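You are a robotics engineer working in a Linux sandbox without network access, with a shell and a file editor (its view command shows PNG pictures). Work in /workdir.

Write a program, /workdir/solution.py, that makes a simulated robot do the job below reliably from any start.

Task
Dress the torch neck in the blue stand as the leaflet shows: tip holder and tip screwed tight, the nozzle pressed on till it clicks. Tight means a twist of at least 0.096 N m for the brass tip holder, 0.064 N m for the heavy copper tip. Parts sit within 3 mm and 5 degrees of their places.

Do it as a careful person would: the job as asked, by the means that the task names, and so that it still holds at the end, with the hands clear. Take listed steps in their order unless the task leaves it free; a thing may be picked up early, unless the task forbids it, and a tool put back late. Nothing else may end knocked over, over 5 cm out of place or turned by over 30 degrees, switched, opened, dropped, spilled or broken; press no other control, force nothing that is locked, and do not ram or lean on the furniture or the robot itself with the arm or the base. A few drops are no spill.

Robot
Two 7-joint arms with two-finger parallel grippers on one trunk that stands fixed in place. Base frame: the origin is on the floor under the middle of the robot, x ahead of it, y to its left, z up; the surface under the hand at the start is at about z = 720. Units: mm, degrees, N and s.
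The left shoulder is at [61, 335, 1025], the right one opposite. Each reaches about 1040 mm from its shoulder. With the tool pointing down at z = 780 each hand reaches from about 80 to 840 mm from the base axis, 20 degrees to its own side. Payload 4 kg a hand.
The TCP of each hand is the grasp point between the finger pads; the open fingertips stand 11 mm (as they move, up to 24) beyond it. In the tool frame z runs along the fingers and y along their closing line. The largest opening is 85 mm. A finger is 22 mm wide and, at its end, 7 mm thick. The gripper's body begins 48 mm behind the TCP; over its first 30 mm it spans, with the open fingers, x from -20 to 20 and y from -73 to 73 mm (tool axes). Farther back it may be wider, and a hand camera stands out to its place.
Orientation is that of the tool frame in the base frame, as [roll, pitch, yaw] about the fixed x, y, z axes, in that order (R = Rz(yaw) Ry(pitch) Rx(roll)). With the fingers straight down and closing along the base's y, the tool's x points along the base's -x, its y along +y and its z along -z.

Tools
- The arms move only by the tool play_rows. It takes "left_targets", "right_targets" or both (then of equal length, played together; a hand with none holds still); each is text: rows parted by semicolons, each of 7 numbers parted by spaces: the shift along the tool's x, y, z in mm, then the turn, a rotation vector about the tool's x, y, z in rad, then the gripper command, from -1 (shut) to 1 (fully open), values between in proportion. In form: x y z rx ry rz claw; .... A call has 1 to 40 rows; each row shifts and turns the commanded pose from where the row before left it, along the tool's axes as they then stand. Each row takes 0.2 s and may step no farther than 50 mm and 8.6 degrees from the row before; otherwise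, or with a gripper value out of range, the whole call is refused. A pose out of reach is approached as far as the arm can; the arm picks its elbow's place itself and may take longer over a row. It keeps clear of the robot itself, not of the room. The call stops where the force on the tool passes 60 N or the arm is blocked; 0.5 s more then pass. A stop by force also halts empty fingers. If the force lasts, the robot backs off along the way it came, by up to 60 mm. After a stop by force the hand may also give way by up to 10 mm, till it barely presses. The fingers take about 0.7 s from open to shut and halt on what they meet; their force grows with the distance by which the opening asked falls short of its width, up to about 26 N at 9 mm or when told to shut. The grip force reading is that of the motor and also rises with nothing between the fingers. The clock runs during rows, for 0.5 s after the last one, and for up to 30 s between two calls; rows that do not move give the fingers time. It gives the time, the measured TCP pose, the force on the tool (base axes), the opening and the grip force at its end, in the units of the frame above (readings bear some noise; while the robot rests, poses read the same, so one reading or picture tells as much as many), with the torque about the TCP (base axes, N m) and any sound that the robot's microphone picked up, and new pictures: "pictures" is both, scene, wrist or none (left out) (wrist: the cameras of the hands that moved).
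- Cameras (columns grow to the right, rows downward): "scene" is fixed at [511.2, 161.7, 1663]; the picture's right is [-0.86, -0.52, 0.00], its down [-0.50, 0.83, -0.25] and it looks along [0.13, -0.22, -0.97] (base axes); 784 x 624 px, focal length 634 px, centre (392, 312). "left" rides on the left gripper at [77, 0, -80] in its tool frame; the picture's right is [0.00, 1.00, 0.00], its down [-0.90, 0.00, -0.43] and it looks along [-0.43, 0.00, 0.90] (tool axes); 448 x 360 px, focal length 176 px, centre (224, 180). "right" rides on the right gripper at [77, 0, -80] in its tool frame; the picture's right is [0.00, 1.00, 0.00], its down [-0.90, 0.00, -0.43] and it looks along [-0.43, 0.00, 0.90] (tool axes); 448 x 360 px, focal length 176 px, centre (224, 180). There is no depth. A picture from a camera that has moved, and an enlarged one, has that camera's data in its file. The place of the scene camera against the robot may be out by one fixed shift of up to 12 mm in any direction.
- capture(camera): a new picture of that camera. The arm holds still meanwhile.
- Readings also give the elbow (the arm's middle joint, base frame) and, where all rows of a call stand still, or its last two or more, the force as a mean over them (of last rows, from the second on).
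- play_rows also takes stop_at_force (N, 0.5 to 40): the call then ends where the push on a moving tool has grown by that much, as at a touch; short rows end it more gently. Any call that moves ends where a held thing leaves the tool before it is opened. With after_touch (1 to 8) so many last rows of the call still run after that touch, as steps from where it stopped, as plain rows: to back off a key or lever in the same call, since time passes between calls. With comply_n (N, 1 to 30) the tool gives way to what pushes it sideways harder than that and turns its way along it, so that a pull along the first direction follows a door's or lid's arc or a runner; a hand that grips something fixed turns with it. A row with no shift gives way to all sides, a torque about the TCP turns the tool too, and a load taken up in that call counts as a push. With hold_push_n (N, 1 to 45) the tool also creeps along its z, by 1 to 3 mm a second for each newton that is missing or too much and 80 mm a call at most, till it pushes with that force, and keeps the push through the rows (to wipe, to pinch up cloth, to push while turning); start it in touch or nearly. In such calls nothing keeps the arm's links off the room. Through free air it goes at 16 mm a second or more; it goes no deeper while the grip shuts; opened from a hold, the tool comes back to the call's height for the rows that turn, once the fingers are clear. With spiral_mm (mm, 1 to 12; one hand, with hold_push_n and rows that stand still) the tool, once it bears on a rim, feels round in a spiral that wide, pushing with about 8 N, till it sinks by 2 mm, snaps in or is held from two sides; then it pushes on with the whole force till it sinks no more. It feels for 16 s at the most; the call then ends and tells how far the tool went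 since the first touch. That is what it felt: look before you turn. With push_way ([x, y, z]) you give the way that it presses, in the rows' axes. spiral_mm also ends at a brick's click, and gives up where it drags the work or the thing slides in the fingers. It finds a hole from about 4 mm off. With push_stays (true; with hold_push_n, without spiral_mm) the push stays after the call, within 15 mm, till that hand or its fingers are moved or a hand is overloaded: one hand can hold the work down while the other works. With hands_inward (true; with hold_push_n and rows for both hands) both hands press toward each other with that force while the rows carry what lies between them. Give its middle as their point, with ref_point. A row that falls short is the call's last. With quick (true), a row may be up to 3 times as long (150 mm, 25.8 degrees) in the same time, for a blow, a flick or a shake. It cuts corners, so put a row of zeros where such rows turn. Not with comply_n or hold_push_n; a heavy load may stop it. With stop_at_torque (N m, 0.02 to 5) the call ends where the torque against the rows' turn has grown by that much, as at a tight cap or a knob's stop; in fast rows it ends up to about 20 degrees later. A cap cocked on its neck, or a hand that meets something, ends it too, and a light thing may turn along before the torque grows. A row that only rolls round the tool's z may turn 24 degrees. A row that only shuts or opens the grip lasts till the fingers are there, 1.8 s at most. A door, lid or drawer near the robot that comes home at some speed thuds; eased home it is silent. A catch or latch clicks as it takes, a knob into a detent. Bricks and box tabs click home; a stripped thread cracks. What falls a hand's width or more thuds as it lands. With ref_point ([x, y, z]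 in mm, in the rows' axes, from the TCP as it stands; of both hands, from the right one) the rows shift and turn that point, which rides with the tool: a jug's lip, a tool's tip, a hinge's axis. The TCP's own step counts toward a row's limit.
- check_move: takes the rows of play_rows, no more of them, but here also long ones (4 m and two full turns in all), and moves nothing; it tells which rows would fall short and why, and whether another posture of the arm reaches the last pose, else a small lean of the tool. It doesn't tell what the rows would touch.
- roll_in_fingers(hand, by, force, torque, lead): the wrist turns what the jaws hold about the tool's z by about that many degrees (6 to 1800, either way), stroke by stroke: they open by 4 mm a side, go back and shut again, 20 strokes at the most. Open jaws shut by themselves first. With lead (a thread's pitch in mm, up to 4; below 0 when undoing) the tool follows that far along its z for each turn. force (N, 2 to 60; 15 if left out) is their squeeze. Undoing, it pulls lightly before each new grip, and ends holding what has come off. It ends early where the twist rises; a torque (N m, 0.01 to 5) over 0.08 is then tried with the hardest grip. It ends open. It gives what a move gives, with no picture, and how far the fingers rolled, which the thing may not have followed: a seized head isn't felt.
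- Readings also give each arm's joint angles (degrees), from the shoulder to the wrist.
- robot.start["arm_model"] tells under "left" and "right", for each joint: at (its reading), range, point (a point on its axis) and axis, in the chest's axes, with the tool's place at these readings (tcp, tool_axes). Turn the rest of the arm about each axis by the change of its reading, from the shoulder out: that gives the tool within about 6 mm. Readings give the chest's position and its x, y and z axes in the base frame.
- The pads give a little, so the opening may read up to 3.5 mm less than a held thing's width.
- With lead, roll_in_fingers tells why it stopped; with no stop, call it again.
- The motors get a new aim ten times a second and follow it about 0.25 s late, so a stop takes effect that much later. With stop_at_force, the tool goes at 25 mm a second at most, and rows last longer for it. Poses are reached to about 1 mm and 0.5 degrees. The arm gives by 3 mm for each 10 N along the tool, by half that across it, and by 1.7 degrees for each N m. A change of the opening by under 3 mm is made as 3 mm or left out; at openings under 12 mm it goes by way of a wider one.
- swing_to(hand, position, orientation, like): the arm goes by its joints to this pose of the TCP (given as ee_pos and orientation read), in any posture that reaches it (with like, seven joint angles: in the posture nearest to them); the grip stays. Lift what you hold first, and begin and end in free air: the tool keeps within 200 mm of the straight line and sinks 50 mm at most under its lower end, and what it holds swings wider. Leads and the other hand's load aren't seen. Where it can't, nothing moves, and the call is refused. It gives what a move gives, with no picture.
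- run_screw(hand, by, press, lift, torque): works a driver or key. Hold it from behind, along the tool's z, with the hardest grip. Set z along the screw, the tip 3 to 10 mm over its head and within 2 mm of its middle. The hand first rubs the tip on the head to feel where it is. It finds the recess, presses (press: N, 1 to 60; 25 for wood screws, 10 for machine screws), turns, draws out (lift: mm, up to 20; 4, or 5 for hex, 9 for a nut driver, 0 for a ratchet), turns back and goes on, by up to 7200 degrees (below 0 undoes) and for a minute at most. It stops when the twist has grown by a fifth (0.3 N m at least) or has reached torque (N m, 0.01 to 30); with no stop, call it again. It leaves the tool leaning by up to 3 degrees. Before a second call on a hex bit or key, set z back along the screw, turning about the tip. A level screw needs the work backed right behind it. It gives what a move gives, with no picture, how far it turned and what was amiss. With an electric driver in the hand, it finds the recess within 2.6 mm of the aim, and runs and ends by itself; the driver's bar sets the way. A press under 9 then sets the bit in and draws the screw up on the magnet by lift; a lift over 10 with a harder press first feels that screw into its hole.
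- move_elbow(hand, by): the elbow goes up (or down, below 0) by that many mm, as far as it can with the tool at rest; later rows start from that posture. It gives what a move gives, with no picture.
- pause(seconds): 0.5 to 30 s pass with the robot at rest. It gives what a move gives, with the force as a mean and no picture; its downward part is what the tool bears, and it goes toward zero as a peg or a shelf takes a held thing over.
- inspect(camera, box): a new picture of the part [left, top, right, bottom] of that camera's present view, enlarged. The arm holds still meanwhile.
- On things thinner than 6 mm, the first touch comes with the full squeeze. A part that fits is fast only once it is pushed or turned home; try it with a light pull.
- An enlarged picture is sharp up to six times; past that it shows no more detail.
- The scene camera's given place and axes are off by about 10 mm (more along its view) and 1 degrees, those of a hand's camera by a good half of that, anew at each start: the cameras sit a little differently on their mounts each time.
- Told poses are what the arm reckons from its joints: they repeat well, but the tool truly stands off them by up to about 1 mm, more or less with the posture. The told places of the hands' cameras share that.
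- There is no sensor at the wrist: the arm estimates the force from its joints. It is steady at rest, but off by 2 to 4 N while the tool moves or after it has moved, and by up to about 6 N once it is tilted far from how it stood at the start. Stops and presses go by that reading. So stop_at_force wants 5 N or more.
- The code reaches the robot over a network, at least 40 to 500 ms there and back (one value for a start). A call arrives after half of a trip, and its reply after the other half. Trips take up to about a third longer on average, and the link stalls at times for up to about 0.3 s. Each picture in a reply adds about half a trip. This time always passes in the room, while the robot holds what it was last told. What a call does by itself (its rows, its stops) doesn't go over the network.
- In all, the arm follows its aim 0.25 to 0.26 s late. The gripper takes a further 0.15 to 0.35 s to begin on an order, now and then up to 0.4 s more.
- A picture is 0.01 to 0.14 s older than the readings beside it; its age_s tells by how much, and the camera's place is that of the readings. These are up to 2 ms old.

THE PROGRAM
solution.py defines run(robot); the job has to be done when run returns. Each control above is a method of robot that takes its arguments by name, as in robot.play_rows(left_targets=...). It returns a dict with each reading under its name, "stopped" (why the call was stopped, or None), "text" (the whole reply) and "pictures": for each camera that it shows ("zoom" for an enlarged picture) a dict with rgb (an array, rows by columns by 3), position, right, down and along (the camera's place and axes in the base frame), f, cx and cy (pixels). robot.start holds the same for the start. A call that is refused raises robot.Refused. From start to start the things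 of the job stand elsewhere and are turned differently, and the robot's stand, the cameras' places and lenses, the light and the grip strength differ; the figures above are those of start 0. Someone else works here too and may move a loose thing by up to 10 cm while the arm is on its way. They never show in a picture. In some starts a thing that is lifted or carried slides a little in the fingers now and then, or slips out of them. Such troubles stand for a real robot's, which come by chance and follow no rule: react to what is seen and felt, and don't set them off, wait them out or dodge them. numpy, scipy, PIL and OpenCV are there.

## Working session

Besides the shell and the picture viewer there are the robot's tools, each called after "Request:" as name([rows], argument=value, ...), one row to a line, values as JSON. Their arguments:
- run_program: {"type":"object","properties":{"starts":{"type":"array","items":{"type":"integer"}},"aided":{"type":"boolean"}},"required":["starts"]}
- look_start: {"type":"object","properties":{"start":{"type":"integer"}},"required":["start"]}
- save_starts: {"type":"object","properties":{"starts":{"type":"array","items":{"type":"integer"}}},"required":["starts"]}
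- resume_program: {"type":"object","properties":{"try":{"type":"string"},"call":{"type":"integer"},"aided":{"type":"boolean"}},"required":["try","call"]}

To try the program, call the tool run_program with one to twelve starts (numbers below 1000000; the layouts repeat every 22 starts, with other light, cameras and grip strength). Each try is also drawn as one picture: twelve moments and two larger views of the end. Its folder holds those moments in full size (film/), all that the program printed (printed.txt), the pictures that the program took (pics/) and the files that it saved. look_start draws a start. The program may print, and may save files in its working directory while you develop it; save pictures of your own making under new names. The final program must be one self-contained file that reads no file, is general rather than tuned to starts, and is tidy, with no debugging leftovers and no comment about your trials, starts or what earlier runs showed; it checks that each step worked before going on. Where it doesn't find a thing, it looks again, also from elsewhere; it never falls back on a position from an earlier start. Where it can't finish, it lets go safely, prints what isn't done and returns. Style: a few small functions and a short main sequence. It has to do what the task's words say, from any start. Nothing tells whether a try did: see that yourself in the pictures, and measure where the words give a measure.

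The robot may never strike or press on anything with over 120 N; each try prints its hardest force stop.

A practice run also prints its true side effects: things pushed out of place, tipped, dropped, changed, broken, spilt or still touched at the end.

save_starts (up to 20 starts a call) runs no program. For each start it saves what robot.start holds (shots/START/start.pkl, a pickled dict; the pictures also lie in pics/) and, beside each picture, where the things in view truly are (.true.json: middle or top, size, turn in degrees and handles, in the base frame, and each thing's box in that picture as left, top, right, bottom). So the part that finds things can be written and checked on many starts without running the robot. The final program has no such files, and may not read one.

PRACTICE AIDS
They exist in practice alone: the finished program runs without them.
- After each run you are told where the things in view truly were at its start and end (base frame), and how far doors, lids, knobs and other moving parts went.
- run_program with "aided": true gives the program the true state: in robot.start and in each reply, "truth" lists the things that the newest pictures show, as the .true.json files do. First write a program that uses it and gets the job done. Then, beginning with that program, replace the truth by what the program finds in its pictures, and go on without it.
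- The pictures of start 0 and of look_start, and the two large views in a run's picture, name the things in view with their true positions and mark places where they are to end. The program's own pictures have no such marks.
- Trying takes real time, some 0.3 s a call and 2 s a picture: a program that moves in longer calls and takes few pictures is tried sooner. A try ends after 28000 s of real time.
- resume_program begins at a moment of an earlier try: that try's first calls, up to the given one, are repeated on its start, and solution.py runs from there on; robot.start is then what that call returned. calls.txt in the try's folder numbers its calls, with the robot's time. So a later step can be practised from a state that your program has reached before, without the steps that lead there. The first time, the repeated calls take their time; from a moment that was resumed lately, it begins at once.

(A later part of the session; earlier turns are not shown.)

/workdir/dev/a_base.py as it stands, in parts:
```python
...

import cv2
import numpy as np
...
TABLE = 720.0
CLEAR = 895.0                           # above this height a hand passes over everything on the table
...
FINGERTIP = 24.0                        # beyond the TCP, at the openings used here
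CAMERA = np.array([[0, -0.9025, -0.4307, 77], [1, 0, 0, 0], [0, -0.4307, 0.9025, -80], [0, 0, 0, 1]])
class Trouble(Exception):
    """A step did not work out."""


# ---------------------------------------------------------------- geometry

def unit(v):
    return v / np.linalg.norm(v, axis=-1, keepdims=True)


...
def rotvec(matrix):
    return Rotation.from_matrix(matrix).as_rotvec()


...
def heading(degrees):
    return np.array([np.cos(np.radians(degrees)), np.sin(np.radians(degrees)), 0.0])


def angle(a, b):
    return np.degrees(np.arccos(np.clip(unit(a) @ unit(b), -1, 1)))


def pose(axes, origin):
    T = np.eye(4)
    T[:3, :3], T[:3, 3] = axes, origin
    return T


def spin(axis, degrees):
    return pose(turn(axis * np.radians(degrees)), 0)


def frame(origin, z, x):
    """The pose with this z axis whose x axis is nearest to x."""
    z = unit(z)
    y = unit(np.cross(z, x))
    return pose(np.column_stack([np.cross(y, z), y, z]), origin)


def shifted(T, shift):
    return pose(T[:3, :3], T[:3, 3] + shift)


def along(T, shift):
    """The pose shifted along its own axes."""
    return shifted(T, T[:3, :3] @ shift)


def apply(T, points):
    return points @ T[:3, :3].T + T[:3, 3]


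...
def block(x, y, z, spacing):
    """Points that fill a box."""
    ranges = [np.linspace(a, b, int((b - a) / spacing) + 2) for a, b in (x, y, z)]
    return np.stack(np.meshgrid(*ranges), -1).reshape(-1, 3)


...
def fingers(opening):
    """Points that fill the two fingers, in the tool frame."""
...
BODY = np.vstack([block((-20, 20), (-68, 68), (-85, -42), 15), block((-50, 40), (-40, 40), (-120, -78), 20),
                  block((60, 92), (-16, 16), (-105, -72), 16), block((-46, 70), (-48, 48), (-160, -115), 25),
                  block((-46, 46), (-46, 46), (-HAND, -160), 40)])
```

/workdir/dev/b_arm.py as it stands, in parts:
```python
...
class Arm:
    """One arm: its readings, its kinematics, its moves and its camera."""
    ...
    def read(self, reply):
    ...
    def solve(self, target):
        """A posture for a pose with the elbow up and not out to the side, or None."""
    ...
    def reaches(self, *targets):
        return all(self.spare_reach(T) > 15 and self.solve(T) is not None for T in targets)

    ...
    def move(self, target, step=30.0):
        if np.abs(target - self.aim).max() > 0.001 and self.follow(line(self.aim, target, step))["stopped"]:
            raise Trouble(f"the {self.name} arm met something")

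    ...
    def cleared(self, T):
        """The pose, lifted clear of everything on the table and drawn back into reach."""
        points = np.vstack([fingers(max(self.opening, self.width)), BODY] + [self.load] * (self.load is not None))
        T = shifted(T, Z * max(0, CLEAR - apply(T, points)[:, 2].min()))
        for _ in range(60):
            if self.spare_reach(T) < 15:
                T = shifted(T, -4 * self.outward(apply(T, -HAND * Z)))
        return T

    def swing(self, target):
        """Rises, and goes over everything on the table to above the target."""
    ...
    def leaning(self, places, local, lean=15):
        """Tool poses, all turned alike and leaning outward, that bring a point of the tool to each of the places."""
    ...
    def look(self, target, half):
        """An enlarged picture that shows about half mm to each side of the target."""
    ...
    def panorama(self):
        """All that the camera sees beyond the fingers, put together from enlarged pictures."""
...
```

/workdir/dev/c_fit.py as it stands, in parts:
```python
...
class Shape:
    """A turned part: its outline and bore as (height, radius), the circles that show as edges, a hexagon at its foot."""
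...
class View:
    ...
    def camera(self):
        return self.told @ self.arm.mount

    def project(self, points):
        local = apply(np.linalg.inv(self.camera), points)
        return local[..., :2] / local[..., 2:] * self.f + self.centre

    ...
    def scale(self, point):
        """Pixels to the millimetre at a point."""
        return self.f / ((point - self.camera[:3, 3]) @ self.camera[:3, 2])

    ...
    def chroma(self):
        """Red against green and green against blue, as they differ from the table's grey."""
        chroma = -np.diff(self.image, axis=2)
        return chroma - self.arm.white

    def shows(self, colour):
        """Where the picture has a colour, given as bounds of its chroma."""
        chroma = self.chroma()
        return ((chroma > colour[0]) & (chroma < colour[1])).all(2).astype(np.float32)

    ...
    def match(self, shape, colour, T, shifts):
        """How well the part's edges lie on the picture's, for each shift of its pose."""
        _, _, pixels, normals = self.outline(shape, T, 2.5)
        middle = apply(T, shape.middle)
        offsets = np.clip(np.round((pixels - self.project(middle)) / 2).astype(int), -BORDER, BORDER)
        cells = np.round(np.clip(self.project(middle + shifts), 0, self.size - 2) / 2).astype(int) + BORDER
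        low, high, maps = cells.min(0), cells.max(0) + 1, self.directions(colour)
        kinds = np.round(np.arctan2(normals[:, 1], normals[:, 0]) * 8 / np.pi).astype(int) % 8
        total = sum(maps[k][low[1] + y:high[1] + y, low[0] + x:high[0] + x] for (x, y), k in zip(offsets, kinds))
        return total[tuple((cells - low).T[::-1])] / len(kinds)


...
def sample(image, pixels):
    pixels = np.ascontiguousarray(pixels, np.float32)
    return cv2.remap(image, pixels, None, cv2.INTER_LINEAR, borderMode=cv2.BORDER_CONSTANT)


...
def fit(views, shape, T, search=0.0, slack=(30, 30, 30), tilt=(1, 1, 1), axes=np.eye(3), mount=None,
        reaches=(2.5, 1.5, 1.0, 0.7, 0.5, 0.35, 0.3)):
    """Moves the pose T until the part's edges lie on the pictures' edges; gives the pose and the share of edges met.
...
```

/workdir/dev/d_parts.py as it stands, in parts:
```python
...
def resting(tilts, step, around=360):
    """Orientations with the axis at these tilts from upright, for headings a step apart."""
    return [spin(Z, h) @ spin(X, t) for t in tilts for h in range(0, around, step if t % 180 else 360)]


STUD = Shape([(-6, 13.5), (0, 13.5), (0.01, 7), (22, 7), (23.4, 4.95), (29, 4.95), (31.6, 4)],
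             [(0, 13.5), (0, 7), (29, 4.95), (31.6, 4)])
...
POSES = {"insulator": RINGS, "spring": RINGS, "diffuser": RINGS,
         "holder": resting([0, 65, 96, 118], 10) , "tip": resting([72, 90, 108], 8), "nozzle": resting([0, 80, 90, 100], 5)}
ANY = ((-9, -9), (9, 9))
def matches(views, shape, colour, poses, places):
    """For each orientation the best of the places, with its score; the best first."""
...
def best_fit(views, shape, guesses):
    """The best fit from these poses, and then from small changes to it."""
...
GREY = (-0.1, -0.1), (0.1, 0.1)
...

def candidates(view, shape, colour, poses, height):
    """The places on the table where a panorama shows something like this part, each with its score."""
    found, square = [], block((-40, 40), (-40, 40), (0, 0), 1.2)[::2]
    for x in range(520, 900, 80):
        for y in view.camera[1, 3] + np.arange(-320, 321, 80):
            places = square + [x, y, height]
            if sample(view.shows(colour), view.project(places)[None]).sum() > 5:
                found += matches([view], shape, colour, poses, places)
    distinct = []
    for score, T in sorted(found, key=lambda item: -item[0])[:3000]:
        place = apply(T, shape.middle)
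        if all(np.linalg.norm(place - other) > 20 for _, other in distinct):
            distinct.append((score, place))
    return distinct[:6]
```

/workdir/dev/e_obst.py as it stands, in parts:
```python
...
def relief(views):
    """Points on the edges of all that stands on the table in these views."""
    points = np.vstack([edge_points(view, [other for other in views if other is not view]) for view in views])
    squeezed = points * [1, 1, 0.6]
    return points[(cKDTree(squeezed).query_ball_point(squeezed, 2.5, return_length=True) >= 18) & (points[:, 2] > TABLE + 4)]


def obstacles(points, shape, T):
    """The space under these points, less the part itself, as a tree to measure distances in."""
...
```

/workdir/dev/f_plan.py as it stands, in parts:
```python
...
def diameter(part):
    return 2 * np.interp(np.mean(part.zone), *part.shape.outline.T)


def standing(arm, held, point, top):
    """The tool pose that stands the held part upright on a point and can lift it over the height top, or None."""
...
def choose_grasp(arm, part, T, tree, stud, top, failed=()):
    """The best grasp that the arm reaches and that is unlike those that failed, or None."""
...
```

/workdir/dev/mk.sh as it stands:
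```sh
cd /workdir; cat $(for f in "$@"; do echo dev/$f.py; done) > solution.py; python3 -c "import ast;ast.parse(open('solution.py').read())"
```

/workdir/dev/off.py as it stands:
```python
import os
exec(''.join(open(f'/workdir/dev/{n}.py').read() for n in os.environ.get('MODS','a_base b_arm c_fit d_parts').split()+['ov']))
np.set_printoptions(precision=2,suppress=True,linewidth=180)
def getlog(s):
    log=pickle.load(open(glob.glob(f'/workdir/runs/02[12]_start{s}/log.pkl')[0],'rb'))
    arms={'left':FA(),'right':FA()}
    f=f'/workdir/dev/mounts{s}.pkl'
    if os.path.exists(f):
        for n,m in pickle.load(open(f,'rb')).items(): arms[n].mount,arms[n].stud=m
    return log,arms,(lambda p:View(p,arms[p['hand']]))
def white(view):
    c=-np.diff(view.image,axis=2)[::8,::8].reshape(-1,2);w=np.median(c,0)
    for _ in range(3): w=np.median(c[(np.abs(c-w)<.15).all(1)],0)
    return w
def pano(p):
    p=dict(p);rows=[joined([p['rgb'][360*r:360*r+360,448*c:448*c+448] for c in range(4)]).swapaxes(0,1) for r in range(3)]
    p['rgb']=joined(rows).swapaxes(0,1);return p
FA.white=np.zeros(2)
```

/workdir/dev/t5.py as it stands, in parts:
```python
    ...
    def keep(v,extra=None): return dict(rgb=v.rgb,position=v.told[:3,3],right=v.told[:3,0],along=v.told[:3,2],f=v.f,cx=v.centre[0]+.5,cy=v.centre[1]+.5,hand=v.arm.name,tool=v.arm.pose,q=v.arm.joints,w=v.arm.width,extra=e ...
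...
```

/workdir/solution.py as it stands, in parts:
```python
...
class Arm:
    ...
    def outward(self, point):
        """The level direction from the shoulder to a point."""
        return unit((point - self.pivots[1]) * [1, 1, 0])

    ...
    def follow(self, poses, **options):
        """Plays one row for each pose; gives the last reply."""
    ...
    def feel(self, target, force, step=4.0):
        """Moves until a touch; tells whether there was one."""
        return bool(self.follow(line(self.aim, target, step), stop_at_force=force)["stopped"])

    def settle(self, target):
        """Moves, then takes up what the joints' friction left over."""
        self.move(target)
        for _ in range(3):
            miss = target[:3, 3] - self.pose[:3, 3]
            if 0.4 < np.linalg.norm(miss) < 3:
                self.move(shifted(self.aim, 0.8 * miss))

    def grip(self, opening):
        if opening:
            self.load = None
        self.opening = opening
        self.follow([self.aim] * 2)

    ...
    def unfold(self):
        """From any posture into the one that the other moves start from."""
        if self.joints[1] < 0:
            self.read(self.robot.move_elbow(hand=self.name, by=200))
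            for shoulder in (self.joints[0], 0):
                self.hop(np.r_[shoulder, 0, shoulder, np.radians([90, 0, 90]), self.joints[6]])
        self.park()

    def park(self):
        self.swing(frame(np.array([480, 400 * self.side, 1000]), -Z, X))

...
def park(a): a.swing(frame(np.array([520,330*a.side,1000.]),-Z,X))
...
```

```bash
cd /workdir; python3 - <<'E'
s=open('dev/c_fit.py').read()
old=s[s.index("        total = sum(maps[k]"):s.index("\n\nBORDER")]
s=s.replace(old,'''        sides = (offsets * np.array([heading(22.5 * k)[:2] for k in kinds])).sum(1) > 0
        halves = [sum(maps[k][low[1] + y:high[1] + y, low[0] + x:high[0] + x] for (x, y), k in zip(offsets[side], kinds[side]))
                  for side in (sides, ~sides)]
        return 2 * np.sqrt(halves[0] * halves[1])[tuple((cells - low).T[::-1])] / len(kinds)
''')
open('dev/c_fit.py','w').write(s)
s=open('dev/d_parts.py').read()
s=s[:s.index("def candidates")]+'''def candidates(view, shape, colour, poses, height, likely):
    """The places at a height, among the likely ones, where a panorama shows something like this shape, with scores."""
    found, square = [], block((-40, 40), (-40, 40), (0, 0), 1.2)[::2]
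    for x in range(520, 960, 80):
        for y in view.camera[1, 3] + np.arange(-320, 321, 80):
            places = square + [x, y, height]
            places = places[likely(places)]
            if len(places):
                found += matches([view], shape, colour, poses, places)
    distinct = []
    for score, T in sorted(found, key=lambda item: -item[0])[:3000]:
        place = apply(T, shape.middle)
        if all(np.linalg.norm(place - other) > 20 for _, other, _ in distinct):
            distinct.append((score, place, view))
    return distinct[:6]


def piled(stack, shape, height):
    """The shape of the stack with one more part on it."""
    outline = shape.outline + [height, 0]
    levels = np.unique(np.r_[stack.outline[:, 0], outline[:, 0], outline[[0, -1], 0] + [-0.01, 0.01], stack.high + 0.01])
    radii = np.maximum(*(np.interp(levels, *one.T, left=0, right=0) for one in (stack.outline, outline)))
    return Shape(np.column_stack([levels, radii])[radii > 0], stack.rims + [(z + height, r) for z, r in shape.rims])
'''
open('dev/d_parts.py','w').write(s)
E
cat > /tmp/p.py <<'E'
exec(open('/workdir/dev/off.py').read())
for s in range(12):
    log,arms,V=getlog(s)
    t=log['truth']['blue torch neck stand'];c=np.array([*t['centre'][:2],730.]);o=[]
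    for p in log['survey']:
        v=V(pano(p));v.arm.white=white(v);ch=v.chroma()
        P=c+np.array([heading(t['yaw'])*a+heading(t['yaw']+90)*b for a in (-50,0,50) for b in (-35,35)])
        o.append(np.median(sample(ch,v.project(P)[None])[0],0))
        for n,tt in log['truth'].items():
            if 'shirt' in n and (tt['centre'][1]>0)==(p['hand']=='left'): o.append(n[:4]);o.append(np.median(sample(ch,v.project(np.array(tt['centre'])+block((-40,40),(-40,40),(0,0),20))[None])[0],0));break
    print(s,*o)
E
python3 /tmp/p.py
```

```text
0 [-0.22 -0.35] fold [-0.16 -0.27] [-0.22 -0.38] blue [-0.18 -0.28]
1 [-0.22 -0.36] fold [-0.12 -0.25] [-0.25 -0.39] blue [-0.18 -0.29]
2 [-0.2  -0.35] fold [-0.07 -0.17] [-0.27 -0.4 ] blue [-0.17 -0.27]
3 [-0.2  -0.34] fold [-0.17 -0.26] [-0.29 -0.41] blue [-0.19 -0.28]
4 [-0.19 -0.35] fold [-0.16 -0.26] [-0.27 -0.4 ] blue [-0.19 -0.28]
5 [-0.22 -0.37] fold [-0.04 -0.12] [-0.29 -0.41] blue [-0.17 -0.27]
6 [-0.19 -0.34] fold [-0.15 -0.26] [-0.28 -0.41] blue [-0.18 -0.27]
7 [-0.23 -0.37] fold [-0.17 -0.26] [-0.25 -0.39] blue [-0.19 -0.28]
8 [-0.21 -0.37] fold [-0.17 -0.28] [-0.29 -0.41] blue [-0.18 -0.28]
9 [-0.19 -0.35] fold [-0.17 -0.26] [-0.27 -0.4 ] blue [-0.17 -0.28]
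10 [-0.25 -0.39] fold [-0.15 -0.28] [-0.24 -0.38] blue [-0.18 -0.27]
11 [-0.25 -0.4 ] fold [-0.16 -0.28] [-0.23 -0.39] blue [-0.17 -0.27]
```

```bash
cd /workdir; cat > dev/g_find.py <<'E'


# ---------------------------------------------------------------- finding things

BLUE = (-0.5, -0.7), (-0.12, -0.3)
COLLAR = 797.0                          # about how high the stand holds the neck's collar
LOOKOUTS = (640, 200, 15), (700, 60, 25), (640, 400, 15), (720, 250, 30)        # x, y to the arm's side, lean


class Job:
    """The robot and what it knows: the pose of the neck's collar, the shape of what is on it, the last panoramas."""

    def __init__(self, robot):
        self.robot = robot
        self.arms = left, right = Arm(robot, "left"), Arm(robot, "right")
        left.other, right.other = right, left
        self.neck, self.stack, self.panoramas = None, STUD, []

    def nearer(self, point):
        return self.arms[int(point[1] < 0)]

    def on_neck(self, height):
        return self.neck[:3, 3] + Z * height


def surveys(job):
    """Panoramas from both hands: those at hand, then new ones from one lookout after another."""
    if job.panoramas:
        yield job.panoramas
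    for x, y, lean in LOOKOUTS:
        views = []
        for arm in job.arms:
            T = frame(0, -Z, X) @ spin(Y, lean)
            arm.swing(shifted(T, np.array([x, y * arm.side, 1100]) - apply(T, CAMERA[:3, 3])))
            views.append(arm.panorama())
        job.panoramas = views
        yield views


def share(view, colour, places, radius):
    """How much of the picture around each place has a colour."""
    if (colour, radius) not in view.maps:
        view.maps[colour, radius] = cv2.blur(view.shows(colour), (int(2 * radius * view.scale(places[0])),) * 2)
    pixels = view.project(places)
    return sample(view.maps[colour, radius], pixels[None])[0] * ((pixels > 10) & (pixels < view.size - 10)).all(1)


def calibration_views(arm, point):
    """Pictures of a point from many sides."""
    base, views = pose(arm.leaning([point], Z * 85, 5)[0][:3, :3], point), []
    for lean, aside, roll, *local in ((0, 0, 0, 0, 0, 95), (0, 0, 0, 80, 0, 95), (0, 0, 0, 70, 70, 150), (0, 0, 0, 0, 0, 200),
                                      (0, 0, 90, 70, -70, 110), (0, 0, 90, 0, 0, 95), (0, 0, -90, 0, 0, 95),
                                      (35, 0, 90, 40, 0, 130), (35, 0, 0, 0, 0, 110), (15, 25, 0, 0, 0, 100), (15, -25, 0, 0, 0, 100)):
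        T = arm.cleared(along(base @ spin(Y, lean) @ spin(X, aside) @ spin(Z, roll), -np.array(local)))
        if arm.solve(T) is not None:
            arm.swing(T)
            views.append(arm.look(point, 42))
    return views


def calibrate(job, arm, place):
    """Finds the neck near a place, and with it how the arm's camera sits on its mount; tells whether it did."""
    views = calibration_views(arm, place)
    T = pose(np.eye(3), place - job.stack.middle)
    for search in (20, 2):
        T, quality = fit(views, job.stack, T, search, tilt=(0.001,) * 3, mount=arm)
    note("calibrated", arm.name, T[:3, 3], quality, arm.mount[:3, 3], len(views))  #D
    if quality < 0.45 or abs(T[2, 3] - COLLAR) > 15:
        arm.mount = np.eye(4)
        return False
    job.neck = pose(np.eye(3), T[:3, 3])
    return True


def find_neck(job):
    """Looks for the neck over the stand's blue plate."""
    for views in surveys(job):
        found = [item for view in views for item in candidates(
            view, job.stack, ANY, [np.eye(4)], COLLAR + job.stack.middle[2],
            lambda places: share(view, BLUE, places * [1, 1, 0] + Z * (TABLE + 10), 30) > 0.35)]
        for score, place, _ in sorted(found, key=lambda item: -item[0])[:2]:
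            note("neck candidate", score, place)  #D
            if all(calibrate(job, arm, place) for arm in job.arms[::-1]):
                return
    raise Trouble("the neck was not found")


def likely_places(job, view, part):
    """A test for places that show the part's colour, and not the neck."""
    neck = view.project(np.array([job.on_neck(h) for h in np.linspace(-10, job.stack.high, 8)]))

    def likely(places):
        clear = np.linalg.norm(view.project(places)[:, None] - neck, axis=2).min(1) > 20 * view.scale(job.on_neck(0))
        return clear & (share(view, part.colour, places, 10) > 0.08)
    return likely


def identify(near, wide, part, place):
    """The pose of the part if these pictures show it, and not one like it, near the place."""
    places = block((-14, 14), (-14, 14), (-8, 18), 1.3) + place
    rivals = [other for other in PARTS if (other.poses is part.poses and other.colour == part.colour)]
    fits = {other.name: best_fit(near, other.shape, [T for _, T in matches(wide, other.shape, other.colour, other.poses, places)[:8]])
            for other in rivals}
    T, quality = fits[part.name]
    note("identify", part.name, place, apply(T, part.shape.middle), T[:3, 2], {k: round(v[1], 2) for k, v in fits.items()})  #D
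    return T if quality > 0.4 and quality == max(q for _, q in fits.values()) else None


def examine(arm, part, place):
    """Looks at a place from five sides; gives the part's pose and the obstacles around it, or None."""
    middle = np.array([min(place[0], 810) - 30, place[1], 1015])
    stations = arm.leaning([middle + 80 * heading(72 * k + 27) for k in range(5)], CAMERA[:3, 3])
    arm.swing(stations[0])
    near, wide = [], []
    for T in stations:
        arm.move(T)
        near.append(arm.look(place, part.shape.high / 2 + 25))
        wide.append(arm.look(place, 110))
    keep("examine", part.name, near + wide, place)  #D
    T = identify(near, wide, part, place)
    return None if T is None else (arm, T, obstacles(relief(wide), part.shape, T))


def find_part(job, part, last_seen):
    """The arm that found the part, the part's pose and the obstacles around it."""
    found = last_seen is not None and examine(job.nearer(last_seen), part, last_seen)
    if found:
        return found
    for views in surveys(job):
        places = [item for view in views
                  for item in candidates(view, part.shape, part.colour, part.poses, TABLE + 10, likely_places(job, view, part))]
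        note("candidates", part.name, [(round(s, 2), *p[:2].round().tolist()) for s, p, _ in sorted(places, key=lambda item: -item[0])[:5]])  #D
        tried = []
        for score, place, _ in sorted(places, key=lambda item: -item[0]):
            if len(tried) < 3 and all(np.linalg.norm(place - other) > 25 for other in tried):
                tried.append(place)
                found = examine(job.nearer(place), part, place)
                if found:
                    return found
    raise Lost(f"the {part.name} was not found")


def free_spot(job, arm):
    """The middle of the largest bare patch of the table within the arm's easy reach."""
    view = job.panoramas[job.arms.index(arm)]
    grid = np.stack(np.meshgrid(np.arange(500, 820, 2.0), np.arange(-100, 400, 2.0) * arm.side, TABLE), -1)[:, :, 0]
    edges = cv2.blur(np.float32(np.linalg.norm(np.dstack(view.slopes), axis=2) > 5 * view.grain), (5, 5))
    bare = sample(cv2.blur(view.shows(GREY), (5, 5)) - 2 * edges, view.project(grid)) > 0.5
    room = cv2.distanceTransform(np.pad(np.uint8(bare), 1), cv2.DIST_L2, 5)[1:-1, 1:-1]
    room *= np.linalg.norm((grid - arm.pivots[1])[..., :2], axis=2) < 660
    return grid[np.unravel_index(room.argmax(), room.shape)]
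E
python3 - <<'E'
s=open('/workdir/dev/a_base.py').read()
s=s.replace('''    """A step did not work out."""
''','''    """A step did not work out."""


class Lost(Exception):
    """Something is nowhere to be found."""
''')
open('/workdir/dev/a_base.py','w').write(s)
s=open('/workdir/dev/b_arm.py').read()
s=s.replace('''        T = shifted(T, Z * max(0, CLEAR - apply(T, points)[:, 2].min()))
        for _ in range(60):''','''        return self.drawn_in(shifted(T, Z * max(0, CLEAR - apply(T, points)[:, 2].min())))

    def drawn_in(self, T):
        for _ in range(60):''')
open('/workdir/dev/b_arm.py','w').write(s)
s=open('/workdir/dev/g_find.py').read()
s=s.replace('raise Trouble("the neck','raise Lost("the neck')
open('/workdir/dev/g_find.py','w').write(s)
E
cat > /tmp/p.py <<'E'
import os;os.environ['OMP_NUM_THREADS']='1';os.environ['MODS']='a_base b_arm c_fit d_parts e_obst f_plan g_find'
exec(open('/workdir/dev/off.py').read())
def one(s):
    log,arms,V=getlog(s);o=f'--{s}\n'
    views=[V(pano(p)) for p in log['survey']]
    for v in views: v.arm.white=white(v)
    job=Job.__new__(Job);stud=arms['left'].stud;stud=stud[:3,3] if stud.ndim==2 else stud;job.neck=pose(np.eye(3),stud);job.stack=STUD
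    def rep(n,found,c,t0):
        found.sort(key=lambda i:-i[0]);ok=[f[0] for f in found if np.linalg.norm((f[1]-c)[:2])<18];bad=[f for f in found if np.linalg.norm((f[1]-c)[:2])>=18]
        return f'{n} true {max(ok+[0]):.2f} false '+' '.join(f'{f[0]:.2f}@{f[1][0]:.0f},{f[1][1]:.0f}' for f in bad[:3])+f' {time.time()-t0:.0f}s\n' if max(ok+[0])<max([f[0] for f in bad]+[0])+.08 else ''
    t0=time.time()
    found=[item for view in views for item in candidates(view, job.stack, ANY, [np.eye(4)], COLLAR + job.stack.middle[2],lambda places: share(view, BLUE, places * [1, 1, 0] + Z * (TABLE + 10), 30) > 0.35)]
    o+=rep('neck',found,stud,t0)
    for part in PARTS:
        t0=time.time()
        found=[item for view in views for item in candidates(view, part.shape, part.colour, part.poses, TABLE + 10, likely_places(job, view, part))]
        o+=rep(part.name,found,log['close'][part.name][2],t0)
    return o
from multiprocessing import Pool
with Pool(2) as p:
    for o in p.imap(one,range(12)): print(o,end='',flush=True)
E
timeout 575 python3 /tmp/p.py
```

```text
--0
spring true 0.78 false 0.85@590,-391 0.77@860,-302 0.70@573,70 8s
nozzle true 0.56 false 0.58@500,-517 0.52@843,-342 0.47@880,-137 53s
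--1
spring true 0.87 false 0.82@583,-247 0.78@494,309 0.73@481,453 9s
diffuser true 0.79 false 0.83@709,89 0.76@510,434 0.71@497,308 7s
nozzle true 0.60 false 0.56@506,342 0.55@486,130 0.54@487,394 48s
--2
spring true 0.76 false 0.74@829,-75 0.67@829,-79 0.66@885,-107 9s
diffuser true 0.74 false 0.76@598,318 0.61@573,-110 0.59@906,-88 6s
--3
spring true 0.82 false 0.86@587,-71 0.81@861,235 0.80@590,-73 9s
--4
spring true 0.73 false 0.72@861,232 0.70@738,314 0.68@893,237 10s
diffuser true 0.68 false 0.72@765,141 0.65@740,317 0.61@833,225 7s
--5
spring true 0.79 false 0.79@814,-198 0.78@694,-183 0.75@767,-242 11s
diffuser true 0.76 false 0.74@609,247 0.67@679,-183 0.65@499,367 7s
nozzle true 0.54 false 0.59@506,402 0.55@505,140 0.52@506,506 62s
--6
spring true 0.76 false 0.81@684,-49 0.80@684,-32 0.76@874,6 10s
diffuser true 0.82 false 0.75@874,6 0.70@626,244 0.69@712,253 8s
nozzle true 0.58 false 0.52@503,-281 0.49@870,207 0.49@859,-8 57s
--7
spring true 0.70 false 0.82@733,-189 0.75@702,-84 0.69@881,-253 9s
--8
spring true 0.85 false 0.86@653,-94 0.85@630,-284 0.72@885,-83 8s
diffuser true 0.80 false 0.75@653,-102 0.73@521,213 0.67@732,-149 6s
--9
spring true 0.87 false 0.81@893,185 0.75@800,-123 0.74@900,30 8s
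diffuser true 0.80 false 0.81@634,152 0.73@548,232 0.67@887,-122 6s
nozzle true 0.48 false 0.54@866,84 0.52@869,221 0.51@501,-400 50s
--10
spring true 0.79 false 0.84@789,-294 0.72@880,-14 0.71@789,-230 8s
--11
spring true 0.89 false 0.82@774,-299 0.77@621,197 0.70@885,-66 8s
diffuser true 0.83 false 0.85@645,159 0.80@621,197 0.64@764,106 7s
nozzle true 0.64 false 0.58@624,198 0.55@500,-514 0.48@646,162 57s
```

```bash
cd /workdir; python3 - <<'E'
s=open('dev/d_parts.py').read()
s=s.replace('''resting([0, 65, 96, 118], 10) ,''','''resting([0, 65, 96, 118], 10),''').replace("resting([0, 80, 90, 100], 5)","resting([0, 90], 5) + resting([79, 101], 12)")
open('dev/d_parts.py','w').write(s)
s=open('dev/g_find.py').read()
a=s.index("    for views in surveys(job):\n        places =");b=s.index('    raise Lost(f"the {part.name}')
s=s[:a]+'''    tried = []

    def promise(item):
        score, place = item
        return score - 0.12 * (not 510 < place[0] < 850) - 0.2 * sum(np.linalg.norm(place - other) < 25 for other in tried)

    for views in surveys(job):
        places = [item for view in views
                  for item in candidates(view, part.shape, part.colour, part.poses, TABLE + 10, likely_places(job, view, part))]
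        note("candidates", part.name, [(round(float(s), 2), *p[:2].round().tolist()) for s, p in sorted(places, key=promise)[::-1][:5]])  #D
        for _ in places[:3]:
            score, place = max(places, key=promise)
            tried.append(place)
            found = score > 0.35 and examine(job.nearer(place), part, place)
            if found:
                return found
'''+s[b:]
s=s.replace("for score, place, _ in sorted(found","for score, place in sorted(found")
open('dev/g_find.py','w').write(s)
s=open('dev/d_parts.py').read()
s=s.replace("for _, other, _ in distinct","for _, other in distinct").replace("(score, place, view)","(score, place)")
open('dev/d_parts.py','w').write(s)
E
cat > dev/h_do.py <<'E'


# ---------------------------------------------------------------- handling the parts

def picture(arm, shape, T):
    return arm.look(apply(T, shape.middle), (shape.high - shape.low) / 2 + 18)


def pick_up(arm, part, grasp):
    """Takes a last look, grips the part and lifts it; gives its pose in the tool frame."""
    shape, T = part.shape, grasp.part
    arm.swing(along(grasp.tool, [-70, 0, -100]))
    arm.grip(grasp.width + 2 * GAP)
    views = [picture(arm, shape, T)]
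    hover = shifted(along(grasp.tool, -25 * Z), 45 * Z)
    arm.move(arm.cleared(hover))
    arm.move(hover)
    views.append(picture(arm, shape, T))
    T, quality = fit(views, shape, T, 3, slack=(2, 2, 2), tilt=(0.05,) * 3)
    shift = apply(T, shape.middle) - apply(grasp.part, shape.middle)
    note("hover", part.name, quality, shift)  #D
    if quality < 0.35:
        keep("hover", part.name, views, T)  #D
        raise Trouble(f"the {part.name} is no longer where it was seen")
    tool = shifted(grasp.tool, shift)
    if not arm.feel(along(tool, -25 * Z), 9, 5):
        arm.settle(along(tool, -25 * Z))
        arm.feel(tool, 7, 1.5)
    note("down", part.name, arm.pose[:3, 3] - tool[:3, 3], arm.force, arm.width)  #D
    if np.linalg.norm(arm.pose[:3, 3] - tool[:3, 3]) > 2:
        raise Trouble(f"the fingers met something beside the {part.name}")
    views.append(picture(arm, shape, T))
    T, quality = fit(views, shape, T, slack=(1, 1, 1), tilt=(0.05,) * 3)
    keep("pick", part.name, views, T)  #D
    arm.grip(0)
    note("gripped", part.name, quality, arm.width, grasp.width, apply(np.linalg.inv(arm.pose) @ T, shape.middle))  #D
    if not -4 < arm.width - grasp.width < 2:
        arm.grip(grasp.width + 2 * GAP)
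        raise Trouble(f"the fingers missed the {part.name}")
    held = np.linalg.inv(arm.pose) @ T
    arm.load = apply(held, shape.surface())
    arm.move(shifted(arm.aim, 30 * Z), 6)
    return held


def in_hand(arm, part, held):
    """The held part's pose in the tool frame as the camera shows it now: between the pads it can slide and tilt."""
    shape = part.shape
    middle = apply(held, shape.middle) * [1, 0, 1]
    held = along(frame(middle, held[:3, 2] * [1, 0, 1], held[:3, 0]), -shape.middle)
    view = picture(arm, shape, arm.pose @ held)
    limits = dict(tilt=(0.01, 0.2, 0.01), axes=arm.pose[:3, :3])
    guesses = [(arm.pose @ held, 0)] + [(arm.pose @ shifted(spin(Y, by), middle) @ shifted(held, -middle), 8) for by in (0, -12, 12)]
    T, quality = max((fit([view], shape, T, search, (3, 0.2, 3), **limits) for T, search in guesses), key=lambda found: found[1])
    slid = np.linalg.norm(np.subtract(*view.project(np.array([T[:3, 3], (arm.pose @ held)[:3, 3]])))) / view.scale(T[:3, 3])
    loose = apply(np.linalg.inv(arm.pose) @ T, shape.middle) - middle  #D
    if slid < 1:
        T, _ = fit([view], shape, arm.pose @ held, slack=(0.3 + slid, 0.2, 0.3 + slid), **limits)
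    note("in hand", part.name, quality, slid, loose, apply(np.linalg.inv(arm.pose) @ T, shape.middle) - middle, angle(T[:3, 2], (arm.pose @ held)[:3, 2]))  #D
    keep("inhand", part.name, [view], T)  #D
    if quality < 0.25:
        raise Trouble(f"the {part.name} has shifted in the fingers")
    return np.linalg.inv(arm.pose) @ T


def lay_down(job, arm, attitude):
    """Lays what the hand holds on a bare patch of the table, the hand leaning as it did to take it; gives the place."""
    spot = free_spot(job, arm)
    for by in (0, 30, -30, 60, -60, 120, -120, 180):
        T = spin(Z, by) @ pose(attitude[:3, :3], 0)
        points = apply(T, np.vstack([arm.load, fingers(arm.width)]))
        T = shifted(T, spot - np.r_[apply(T, arm.load).mean(0)[:2], points[:, 2].min()])
        if arm.reaches(T, shifted(T, 70 * Z)):
            break
    arm.swing(T)
    if not arm.feel(shifted(T, 10 * Z), 9, 8):
        arm.feel(shifted(T, -5 * Z), 5, 1)
    note("laid", spot, arm.pose[2, 3] - T[2, 3])  #D
    arm.grip(arm.width + 2 * GAP + 3)
    arm.move(along(arm.aim, -25 * Z), 5)
    return spot + 8 * Z


def roll_clear(arm, part, T, tree):
    """Rolls a lying part away from what it lies against, under the shut fingertips; gives its new place."""
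    middle, across = apply(T, part.shape.middle), unit(np.cross(T[:3, 2], Z))
    away = max(across, -across, key=lambda way: tree.query(middle + 22 * way + 3 * Z)[0])
    surface = apply(T, part.shape.surface())
    crest = surface[surface[:, 2] > surface[:, 2].max() - 0.6].mean(0)
    tools = [along(frame(crest - 3 * away, slope * arm.outward(middle) - Z, away), -FINGERTIP * Z) for slope in (0, 0.15, 0.3, 0.6)]
    tool = next((tool for tool in tools if arm.reaches(tool, shifted(tool, 70 * Z))), tools[-1])
    arm.swing(tool)
    arm.grip(0)
    if arm.feel(shifted(tool, 10 * Z), 9, 6) or not arm.feel(shifted(tool, -8 * Z), 5, 1):
        raise Trouble(f"the fingers could not get at the {part.name}")
    note("rolling", arm.pose[2, 3] - tool[2, 3], arm.force)  #D
    arm.feel(shifted(arm.aim, 22 * away - Z), 12, 1)
    arm.move(shifted(arm.aim, 15 * Z), 2)
    return middle + 11 * away


def side_views(arm, tool, shape, T):
    """Two pictures of a shape on the neck, from either side of a tool pose over it."""
    stations = [arm.drawn_in(shifted(along(tool, [0, side, -80]), 20 * Z)) for side in (70, -70)]
    arm.swing(stations[0])
    views = []
    for station in stations:
        arm.move(station)
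        views.append(picture(arm, shape, T))
    return views


def aim_at_neck(job, arm, tool, shape):
    """Measures the neck anew, with the arm standing as it will for the work."""
    views = side_views(arm, tool, shape, job.neck)
    T, quality = fit(views, shape, job.neck, 5, slack=(3, 3, 1), tilt=(0.001,) * 3)
    note("neck", arm.name, T[:3, 3], quality)  #D
    keep("neck", "", views, T)  #D
    if quality < 0.3:
        raise Trouble("the neck is not where it was")
    job.neck = pose(np.eye(3), T[:3, 3])


def set_on(job, arm, part, held):
    """Lowers the held part over or into what is on the neck, feeling for the way in, and lets go of it."""
    top = job.stack.high
    stand = lambda: standing(arm, held, job.on_neck(part.perch), job.on_neck(top)[2])
    aim_at_neck(job, arm, shifted(stand(), Z * (top + 8 - part.perch)), job.stack)
    held = in_hand(arm, part, held)
    tool = stand()
    if tool is None or apply(tool, BODY)[:, 2].min() < job.on_neck(-10)[2]:
        raise Trouble(f"the {part.name} has turned in the fingers")
    height = lambda: (arm.pose @ held)[2, 3] - job.neck[2, 3]
    arm.move(shifted(tool, Z * (top + 20 - part.perch)), 15)
    across, level = tool[:3, 1], top + 5
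    for ahead, aside in ((0, 0), (1, 0), (-1, 0), (0, 1), (0, -1), (2, 0), (-2, 0), (1.5, 1.3), (-1.5, -1.3), (1.5, -1.3), (-1.5, 1.3)):
        goal = shifted(tool, ahead * np.cross(across, Z) + aside * across)
        arm.settle(shifted(goal, Z * (level - part.perch)))
        before = arm.force  #D
        touched = arm.feel(shifted(arm.aim, Z * (part.perch - level - 5)), 5, 1.2)
        note("lowered", part.name, ahead, aside, touched, height(), (arm.pose @ held)[:2, 3] - job.neck[:2, 3], arm.force - before, sounds(arm))  #D
        if height() < part.entry:
            arm.grip(diameter(part) + 10)
            arm.move(along(arm.aim, -50 * Z), 10)
            return tool
        level = height() + 4
        arm.move(shifted(arm.aim, 5 * Z))
    raise Trouble(f"the {part.name} would not go on")


def height_on_neck(job, arm, part, tool):
    """How high the part sits on the neck, as the camera shows it."""
    shape, top = part.shape, job.stack.high
    views = side_views(arm, shifted(tool, Z * (top + 8 - part.perch)), piled(job.stack, shape, part.perch), job.neck)
    starts = [shifted(job.neck @ spin(Z, by), Z * h) for h in np.arange(part.seat, top + 3, 3)
              for by in ((0, 20, 40) if shape.hexagon else (0,))]
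    T, quality = max((fit(views, shape, T, slack=(1, 1, 3), tilt=(0.03,) * 3) for T in starts), key=lambda found: found[1])
    note("sits", part.name, T[:3, 3] - job.neck[:3, 3], angle(T[:3, 2], Z), quality)  #D
    keep("sits", part.name, views, T)  #D
    if quality < 0.3:
        raise Trouble(f"the {part.name} is not on the neck")
    return T[2, 3] - job.neck[2, 3]


def over_neck(job, arm, lean, degrees, height, depth=14):
    """The tool over the neck, turned so far from outward, with its lowest fingertip at a height."""
    T = spin(Z, degrees) @ frame(0, -Z, arm.outward(job.on_neck(0))) @ spin(Y, lean)
    return shifted(T, job.on_neck(height) - np.r_[apply(T, depth * Z)[:2], apply(T, fingers(14))[:, 2].min()])


def stance(job, height):
    """The arm, the lean and the half stroke with which to work from above."""
    for lean, half in ((0, 90), (10, 60), (18, 60), (18, 30), (28, 30)):
        for arm in job.nearer(job.on_neck(0)), job.nearer(job.on_neck(0)).other:
            if arm.reaches(*(over_neck(job, arm, lean, turned, height + 25) for turned in (-half, 0, half))):
                return arm, lean, half
    raise Lost("the neck is out of reach")


def screw_tight(job, part):
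    """Turns the part stroke by stroke until the twist stops three strokes in a row."""
    height, lead, torque, opening = THREADS[part.name]
    arm, lean, half = stance(job, height)
    tool = lambda turned, rise=0: over_neck(job, arm, lean, turned, height + rise + lead * turned / 360)
    aim_at_neck(job, arm, tool(0, 30), piled(job.stack, part.shape, part.perch))
    arm.grip(opening)
    arm.move(tool(0, 45), 15)
    arm.settle(tool(0))
    start, now, total, stops = half, 0, 0, 0
    while stops < 3 and total < 2400:
        arm.follow([tool(turned) for turned in np.linspace(now, start, int(abs(start - now) / (8 if lean else 20)) + 2)[1:]])
        arm.settle(tool(start))
        arm.grip(0)
        t0, f0 = job.robot.last[arm.name + "_ft_torque"][2], arm.force  #D
        if arm.width < 8:
            raise Trouble(f"the {part.name} is not on the neck")
        stopped = arm.follow([tool(turned) for turned in np.arange(start - 4, -half - 1, -4)], stop_at_torque=torque)["stopped"]
        now = np.degrees(rotvec(arm.pose[:3, :3] @ tool(0)[:3, :3].T)[2])
        total, stops = total + start - now, stops + 1 if stopped and start - now < 35 else 0
        strokes.append(f"{start - now:.0f}{'!' * bool(stopped)}/{job.robot.last[arm.name + '_ft_torque'][2] - t0:.2f}/{arm.width:.1f}/{np.linalg.norm(f0[:2]):.0f}{sounds(arm)}")  #D
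        arm.grip(opening)
        start = now + 60 * max((half + 15 - now) // 60, 1) + 4 * bool(stopped)
    note("screwed", part.name, arm.name, lean, half, total, " ".join(strokes)); strokes.clear()  #D
    arm.follow([tool(turned) for turned in np.linspace(now, 0, 14)])
    arm.move(tool(0, 45), 10)
    return arm, tool(0, -10)


THREADS = {"holder": (25.5, 1.5, 0.15, 28), "tip": (57, 1.25, 0.12, 22)}       # grip height, lead, twist, opening


def press_home(job, part):
    """Presses on the nozzle's top with the fingertips until it clicks."""
    height = part.shape.high
    arm, lean, _ = stance(job, height + 10)
    tool = lambda rise: over_neck(job, arm, lean, 0, height + rise, FINGERTIP)
    aim_at_neck(job, arm, tool(30), part.shape)
    arm.grip(12)
    arm.move(tool(40), 15)
    arm.feel(tool(-3), 5, 1.5)
    f0 = arm.force
    for _ in range(40):
        arm.follow([shifted(arm.aim, -Z)])
        note("press", arm.pose[2, 3] - tool(0)[2, 3], arm.force - f0, sounds(arm))  #D
        if arm.force[2] - f0[2] > 35:
            break
    arm.move(tool(40), 10)
    return arm, tool(-30)


def fasten(job, arm, part, tool):
    """Checks that the part is on the neck, screws or presses it home, and checks that it sits."""
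    height = height_on_neck(job, arm, part, tool)
    if part.name in THREADS and height < part.perch + 2.5:
        height = height_on_neck(job, *(lambda a, t: (a, part, t))(*screw_tight(job, part)))
    if part.name == "nozzle":
        height = height_on_neck(job, *(lambda a, t: (a, part, t))(*press_home(job, part)))
    if height > part.seat + 2.5:
        raise Trouble(f"the {part.name} sits {height - part.seat:.0f} mm too high")


def let_go(job, attitude):
    """Lays down what a hand still holds, or opens it; gives the place of what was laid down."""
    for arm in job.arms:
        if arm.load is not None:
            return lay_down(job, arm, attitude)
        if not arm.parked:
            arm.grip(max(arm.opening, arm.width + 6))
            arm.move(along(arm.aim, -25 * Z), 8)
    return None


def fit_part(job, part):
    """Finds a part, brings it to the neck and makes it fast; after a mishap it looks and tries again."""
    last_seen, failed, attitude = None, [], None
    for _ in range(8):
        try:
            arm, T, tree = find_part(job, part, last_seen)
            last_seen = apply(T, part.shape.middle)
            grasp = choose_grasp(arm, part, T, tree, job.on_neck(0), job.on_neck(job.stack.high)[2], failed)
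            note("grasp", grasp and (round(grasp.cost, 2), grasp.direct, round(angle(grasp.tool[:3, 2], -Z)), round(angle(grasp.tool[:3, 2], -grasp.part[:3, 2]))))  #D
            if not grasp or grasp.cost > 8:
                last_seen = roll_clear(arm, part, T, tree)
                continue
            attitude = grasp.tool
            failed.append(attitude)
            held = pick_up(arm, part, grasp)
            if not grasp.direct:
                last_seen = lay_down(job, arm, attitude)
                continue
            tool = set_on(job, arm, part, held)
            last_seen = job.on_neck(part.perch + part.shape.middle[2])
            fasten(job, arm, part, tool)
            job.stack = piled(job.stack, part.shape, part.seat)
            return
        except (Trouble, job.robot.Refused) as trouble:
            print(f"{part.name}: {trouble}")
            note("trouble", truth(part.name), tb())  #D
            laid = let_go(job, attitude)
            last_seen, job.panoramas = (last_seen, []) if laid is None else (laid, job.panoramas)
    raise Lost(f"the {part.name} could not be fitted")


def run(robot):
    robot = spy(robot)  #D
    job, left_to_do = Job(robot), list(PARTS)
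    try:
        for arm in job.arms:
            arm.unfold()
        find_neck(job)
        while left_to_do:
            fit_part(job, left_to_do[0])
            note("DONE", truth(left_to_do[0].name))  #D
            left_to_do.pop(0)
    except (Lost, Trouble, robot.Refused) as trouble:
        print(f"Not done: {', '.join(part.name for part in left_to_do)}, as {trouble}.")
        note(tb())  #D
    for arm in job.arms:
        if not arm.parked:
            arm.park()
E
cat > dev/dbg2.py <<'E'


import pickle, time, sys, traceback, os
np.set_printoptions(precision=2, suppress=True, linewidth=200)
SPY = None; strokes = []; LOG = open("log.txt", "w", buffering=1)
class Spy:
    def __init__(s, robot):
        s.r=robot; s.start=robot.start; s.Refused=robot.Refused; s.n=0; s.truth={}; s.last=robot.start; s.heard=[]
    def __getattr__(s,name):
        f=getattr(s.r,name)
        def g(**k):
            s.n+=1
            r=f(**k)
            if 'time' in r: s.last=r
            for t in r.get('truth') or []: s.truth[t['name'].split()[-1]]=t
            for l in r['text'].split('\n'):
                if any(w in l for w in ('sound','click','thud','crack','heard')): s.heard.append(l); note('HEARD',l,r.get('sound'))
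            if r.get('stopped') and not k.get('stop_at_force') and not k.get('stop_at_torque'): note('STOPPED',name,r['stopped'])
            return r
        return g
def spy(robot):
    global SPY
    SPY=Spy(robot);return SPY
def note(*a):
    print(f"[{SPY.n} {SPY.last.get('time',0):.0f}s cpu{time.process_time():.0f}]",*[round(float(v),2) if isinstance(v,(float,np.floating)) else v for v in a],file=LOG)
def sounds(arm):
    h=' '.join(SPY.heard);SPY.heard.clear();return h
def truth(n):
    t=SPY.truth.get(n);return t and (t['centre'],t.get('tilt'))
def tb(): return ' '.join(f'{f.name}:{f.lineno}' for f in traceback.extract_tb(sys.exc_info()[2]))
def keep(tag,name,views,T):
    pickle.dump(dict(T=T,truth=SPY.truth.get(name),views=[dict(rgb=np.uint8(np.clip(v.rgb,0,255)),position=v.told[:3,3],right=v.told[:3,0],along=v.told[:3,2],f=v.f,cx=v.centre[0]+.5,cy=v.centre[1]+.5,hand=v.arm.name,mount=v.arm.mount,white=v.arm.white,tool=v.arm.pose) for v in views]),open(f'k{SPY.n:04d}_{tag}_{name}.pkl','wb'))
E
sed -i 's/^import cv2$/import cv2/' dev/a_base.py
cat > dev/b.sh <<'E'
sh /workdir/dev/mk.sh a_base b_arm c_fit d_parts e_obst f_plan g_find h_do dbg2 "$@"
E
sh dev/b.sh; python3 -m pyflakes solution.py 2>/dev/null | head; wc -l solution.py; df -h /workdir | tail -1; du -sh runs
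```

```text
1245 solution.py
/dev/vda        252G  2.5G   79G   4% /
1.1G	runs
```

Request:
run_program(starts=[3,6], aided=true)

```text
start 3: the program ran to its end; ended at 1118 s after 705 calls; force stops 0; side effects: none; picture: runs/025_start3/film.png
truly, at the start (base frame, mm): blue torch neck stand middle [603.0, 42.0, 774.0], turned -5.0 degrees; red neck insulator middle [521.0, 324.0, 726.0], turned -92.0 degrees; steel nozzle spring middle [736.0, 202.0, 725.0], turned 92.0 degrees; white gas diffuser middle [588.0, -72.0, 728.0], turned 38.0 degrees; brass tip holder middle [627.0, 283.0, 740.0], turned -19.0 degrees; heavy copper tip middle [788.0, -227.0, 726.0], turned -34.0 degrees; conical nozzle middle [648.0, -167.0, 745.0], turned -104.0 degrees; small parts board middle [712.0, 295.0, 729.0], turned -94.0 degrees; small spares board middle [675.0, -196.0, 734.0], turned -89.0 degrees
truly, at the end (base frame, mm): blue torch neck stand middle [603.0, 42.0, 774.0], turned -5.0 degrees; red neck insulator middle [632.0, 40.0, 804.0], turned -173.0 degrees; steel nozzle spring middle [632.0, 39.0, 815.0], turned -96.0 degrees; white gas diffuser middle [588.0, -72.0, 728.0], turned 38.0 degrees; brass tip holder middle [576.0, 183.0, 728.0], turned -21.0 degrees; heavy copper tip middle [788.0, -227.0, 726.0], turned -34.0 degrees; conical nozzle middle [648.0, -167.0, 745.0], turned -104.0 degrees; blue work t-shirt middle [682.0, -392.0, 768.0], its own corners (two of the hem, then the upper outer ends) [[674.0, -298.0, 728.0], [701.0, -403.0, 726.0], [553.0, -312.0, 736.0], [742.0, -323.0, 725.0]], the middle of its top edge [650.0, -503.0, 729.0], 12% lying open; grey laundry tray middle [660.0, -400.0, 750.0],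 turned 180.0 degrees; folded blue t-shirt middle [677.0, 567.0, 749.0], turned -89.0 degrees; folded blue t-shirt middle [682.0, 572.0, 729.0], turned -91.0 degrees; small parts board middle [712.0, 295.0, 729.0], turned -94.0 degrees; small spares board middle [675.0, -196.0, 734.0], turned -89.0 degrees
holder: the left arm can't reach [511.  24. 885.]
holder: the left arm can't reach [513.  23. 884.]
holder: the left arm can't reach [512.  23. 907.]
holder: the left arm was held up
holder: the left arm can't reach [513.  23. 899.]
Not done: holder, diffuser, tip, nozzle, as the holder could not be fitted.

start 6: the program crashed; ended at 1060 s after 785 calls; force stops 0; side effects: neck holder is still touched; picture: runs/025_start6/film.png
truly, at the start (base frame, mm): blue torch neck stand middle [664.0, 77.0, 774.0], turned -145.0 degrees; red neck insulator middle [713.0, 254.0, 726.0], turned -55.0 degrees; steel nozzle spring middle [626.0, 241.0, 725.0], turned -177.0 degrees; white gas diffuser middle [682.0, -38.0, 740.0], turned 15.0 degrees; brass tip holder middle [512.0, 299.0, 728.0], turned 99.0 degrees; heavy copper tip middle [796.0, -68.0, 726.0], turned -88.0 degrees; conical nozzle middle [689.0, -174.0, 734.0], turned -87.0 degrees; small spares board middle [622.0, -83.0, 734.0], turned -89.0 degrees; small parts board middle [699.0, 341.0, 729.0], turned -102.0 degrees; blue work t-shirt middle [682.0, -342.0, 768.0], its own corners (two of the hem, then the upper outer ends) [[674.0, -248.0, 728.0], [701.0, -353.0, 726.0], [553.0, -262.0, 736.0], [742.0, -273.0, 725.0]], the middle of its top edge [650.0, -453.0, 729.0], 12% lying open; grey laundry tray middle [660.0, -350.0, 750.0], turned 180.0 degrees; folded blue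 t-shirt middle [677.0, 617.0, 749.0], turned -89.0 degrees; folded blue t-shirt middle [682.0, 622.0, 729.0], turned -91.0 degrees
truly, at the end (base frame, mm): blue torch neck stand middle [664.0, 77.0, 774.0], turned -145.0 degrees; red neck insulator middle [639.0, 60.0, 804.0], turned 74.0 degrees; steel nozzle spring middle [639.0, 60.0, 815.0], turned 115.0 degrees; white gas diffuser middle [682.0, -38.0, 740.0], turned 15.0 degrees; brass tip holder middle [578.0, 245.0, 758.0], turned -161.0 degrees; heavy copper tip middle [796.0, -68.0, 726.0], turned -88.0 degrees; conical nozzle middle [689.0, -172.0, 733.0], turned -87.0 degrees; small parts board middle [699.0, 341.0, 729.0], turned -102.0 degrees; blue work t-shirt middle [682.0, -342.0, 768.0], its own corners (two of the hem, then the upper outer ends) [[674.0, -248.0, 728.0], [701.0, -353.0, 726.0], [553.0, -262.0, 736.0], [742.0, -273.0, 725.0]], the middle of its top edge [650.0, -453.0, 729.0], 12% lying open; grey laundry tray middle [660.0, -350.0, 750.0], turned 180.0 degrees; small spares board middle [622.0, -83.0, 734.0], turned -89.0 degrees; torch neck leaflet middle [944.0, 165.0, 853.0], turned -97.0 degrees; folded blue t-shirt middle [677.0, 617.0, 749.0], turned -89.0 degrees; folded blue t-shirt middle [682.0, 622.0, 729.0], turned -91.0 degrees
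spring: the fingers met something beside the spring
holder: the left arm can't reach [520.  40. 888.]
holder: the left arm can't reach [519.  40. 889.]
holder: the fingers missed the holder
holder: the left arm can't reach [519.  41. 886.]
holder: the part slipped out of the fingers
holder: the left arm can't reach [519.  41. 889.]
Traceback (most recent call last):
  File "solution.py", line 1184, in fit_part
    tool = set_on(job, arm, part, held)
  File "solution.py", line 1041, in set_on
    aim_at_neck(job, arm, shifted(stand(), Z * (top + 8 - part.perch)), job.stack)
    ~~~~~~~~~~~^^^^^^^^^^^^^^^^^^^^^^^^^^^^^^^^^^^^^^^^^^^^^^^^^^^^^^^^^^^^^^^^^^^
  File "solution.py", line 1028, in aim_at_neck
    views = side_views(arm, tool, shape, job.neck)
  File "solution.py", line 1018, in side_views
    arm.swing(stations[0])
    ~~~~~~~~~^^^^^^^^^^^^^
  File "solution.py", line 269, in swing
    raise Trouble(f"the {self.name} arm can't reach {target[:3, 3].round()}")
<run_path>.Trouble: the left arm can't reach [519.  41. 889.]

During handling of the above exception, another exception occurred:

Traceback (most recent call last):
  File "solution.py", line 1205, in run
    fit_part(job, left_to_do[0])
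    ~~~~~~~~^^^^^^^^^^^^^^^^^^^^
  File "solution.py", line 1192, in fit_part
    laid = let_go(job, attitude)
  File "solution.py", line 1159, in let_go
    return lay_down(job, arm, attitude)
  File "solution.py", line 981, in lay_down
    spot = free_spot(job, arm)
  File "solution.py", line 907, in free_spot
    view = job.panoramas[job.arms.index(arm)]
           ~~~~~~~~~~~~~^^^^^^^^^^^^^^^^^^^^^
IndexError: list index out of range
```

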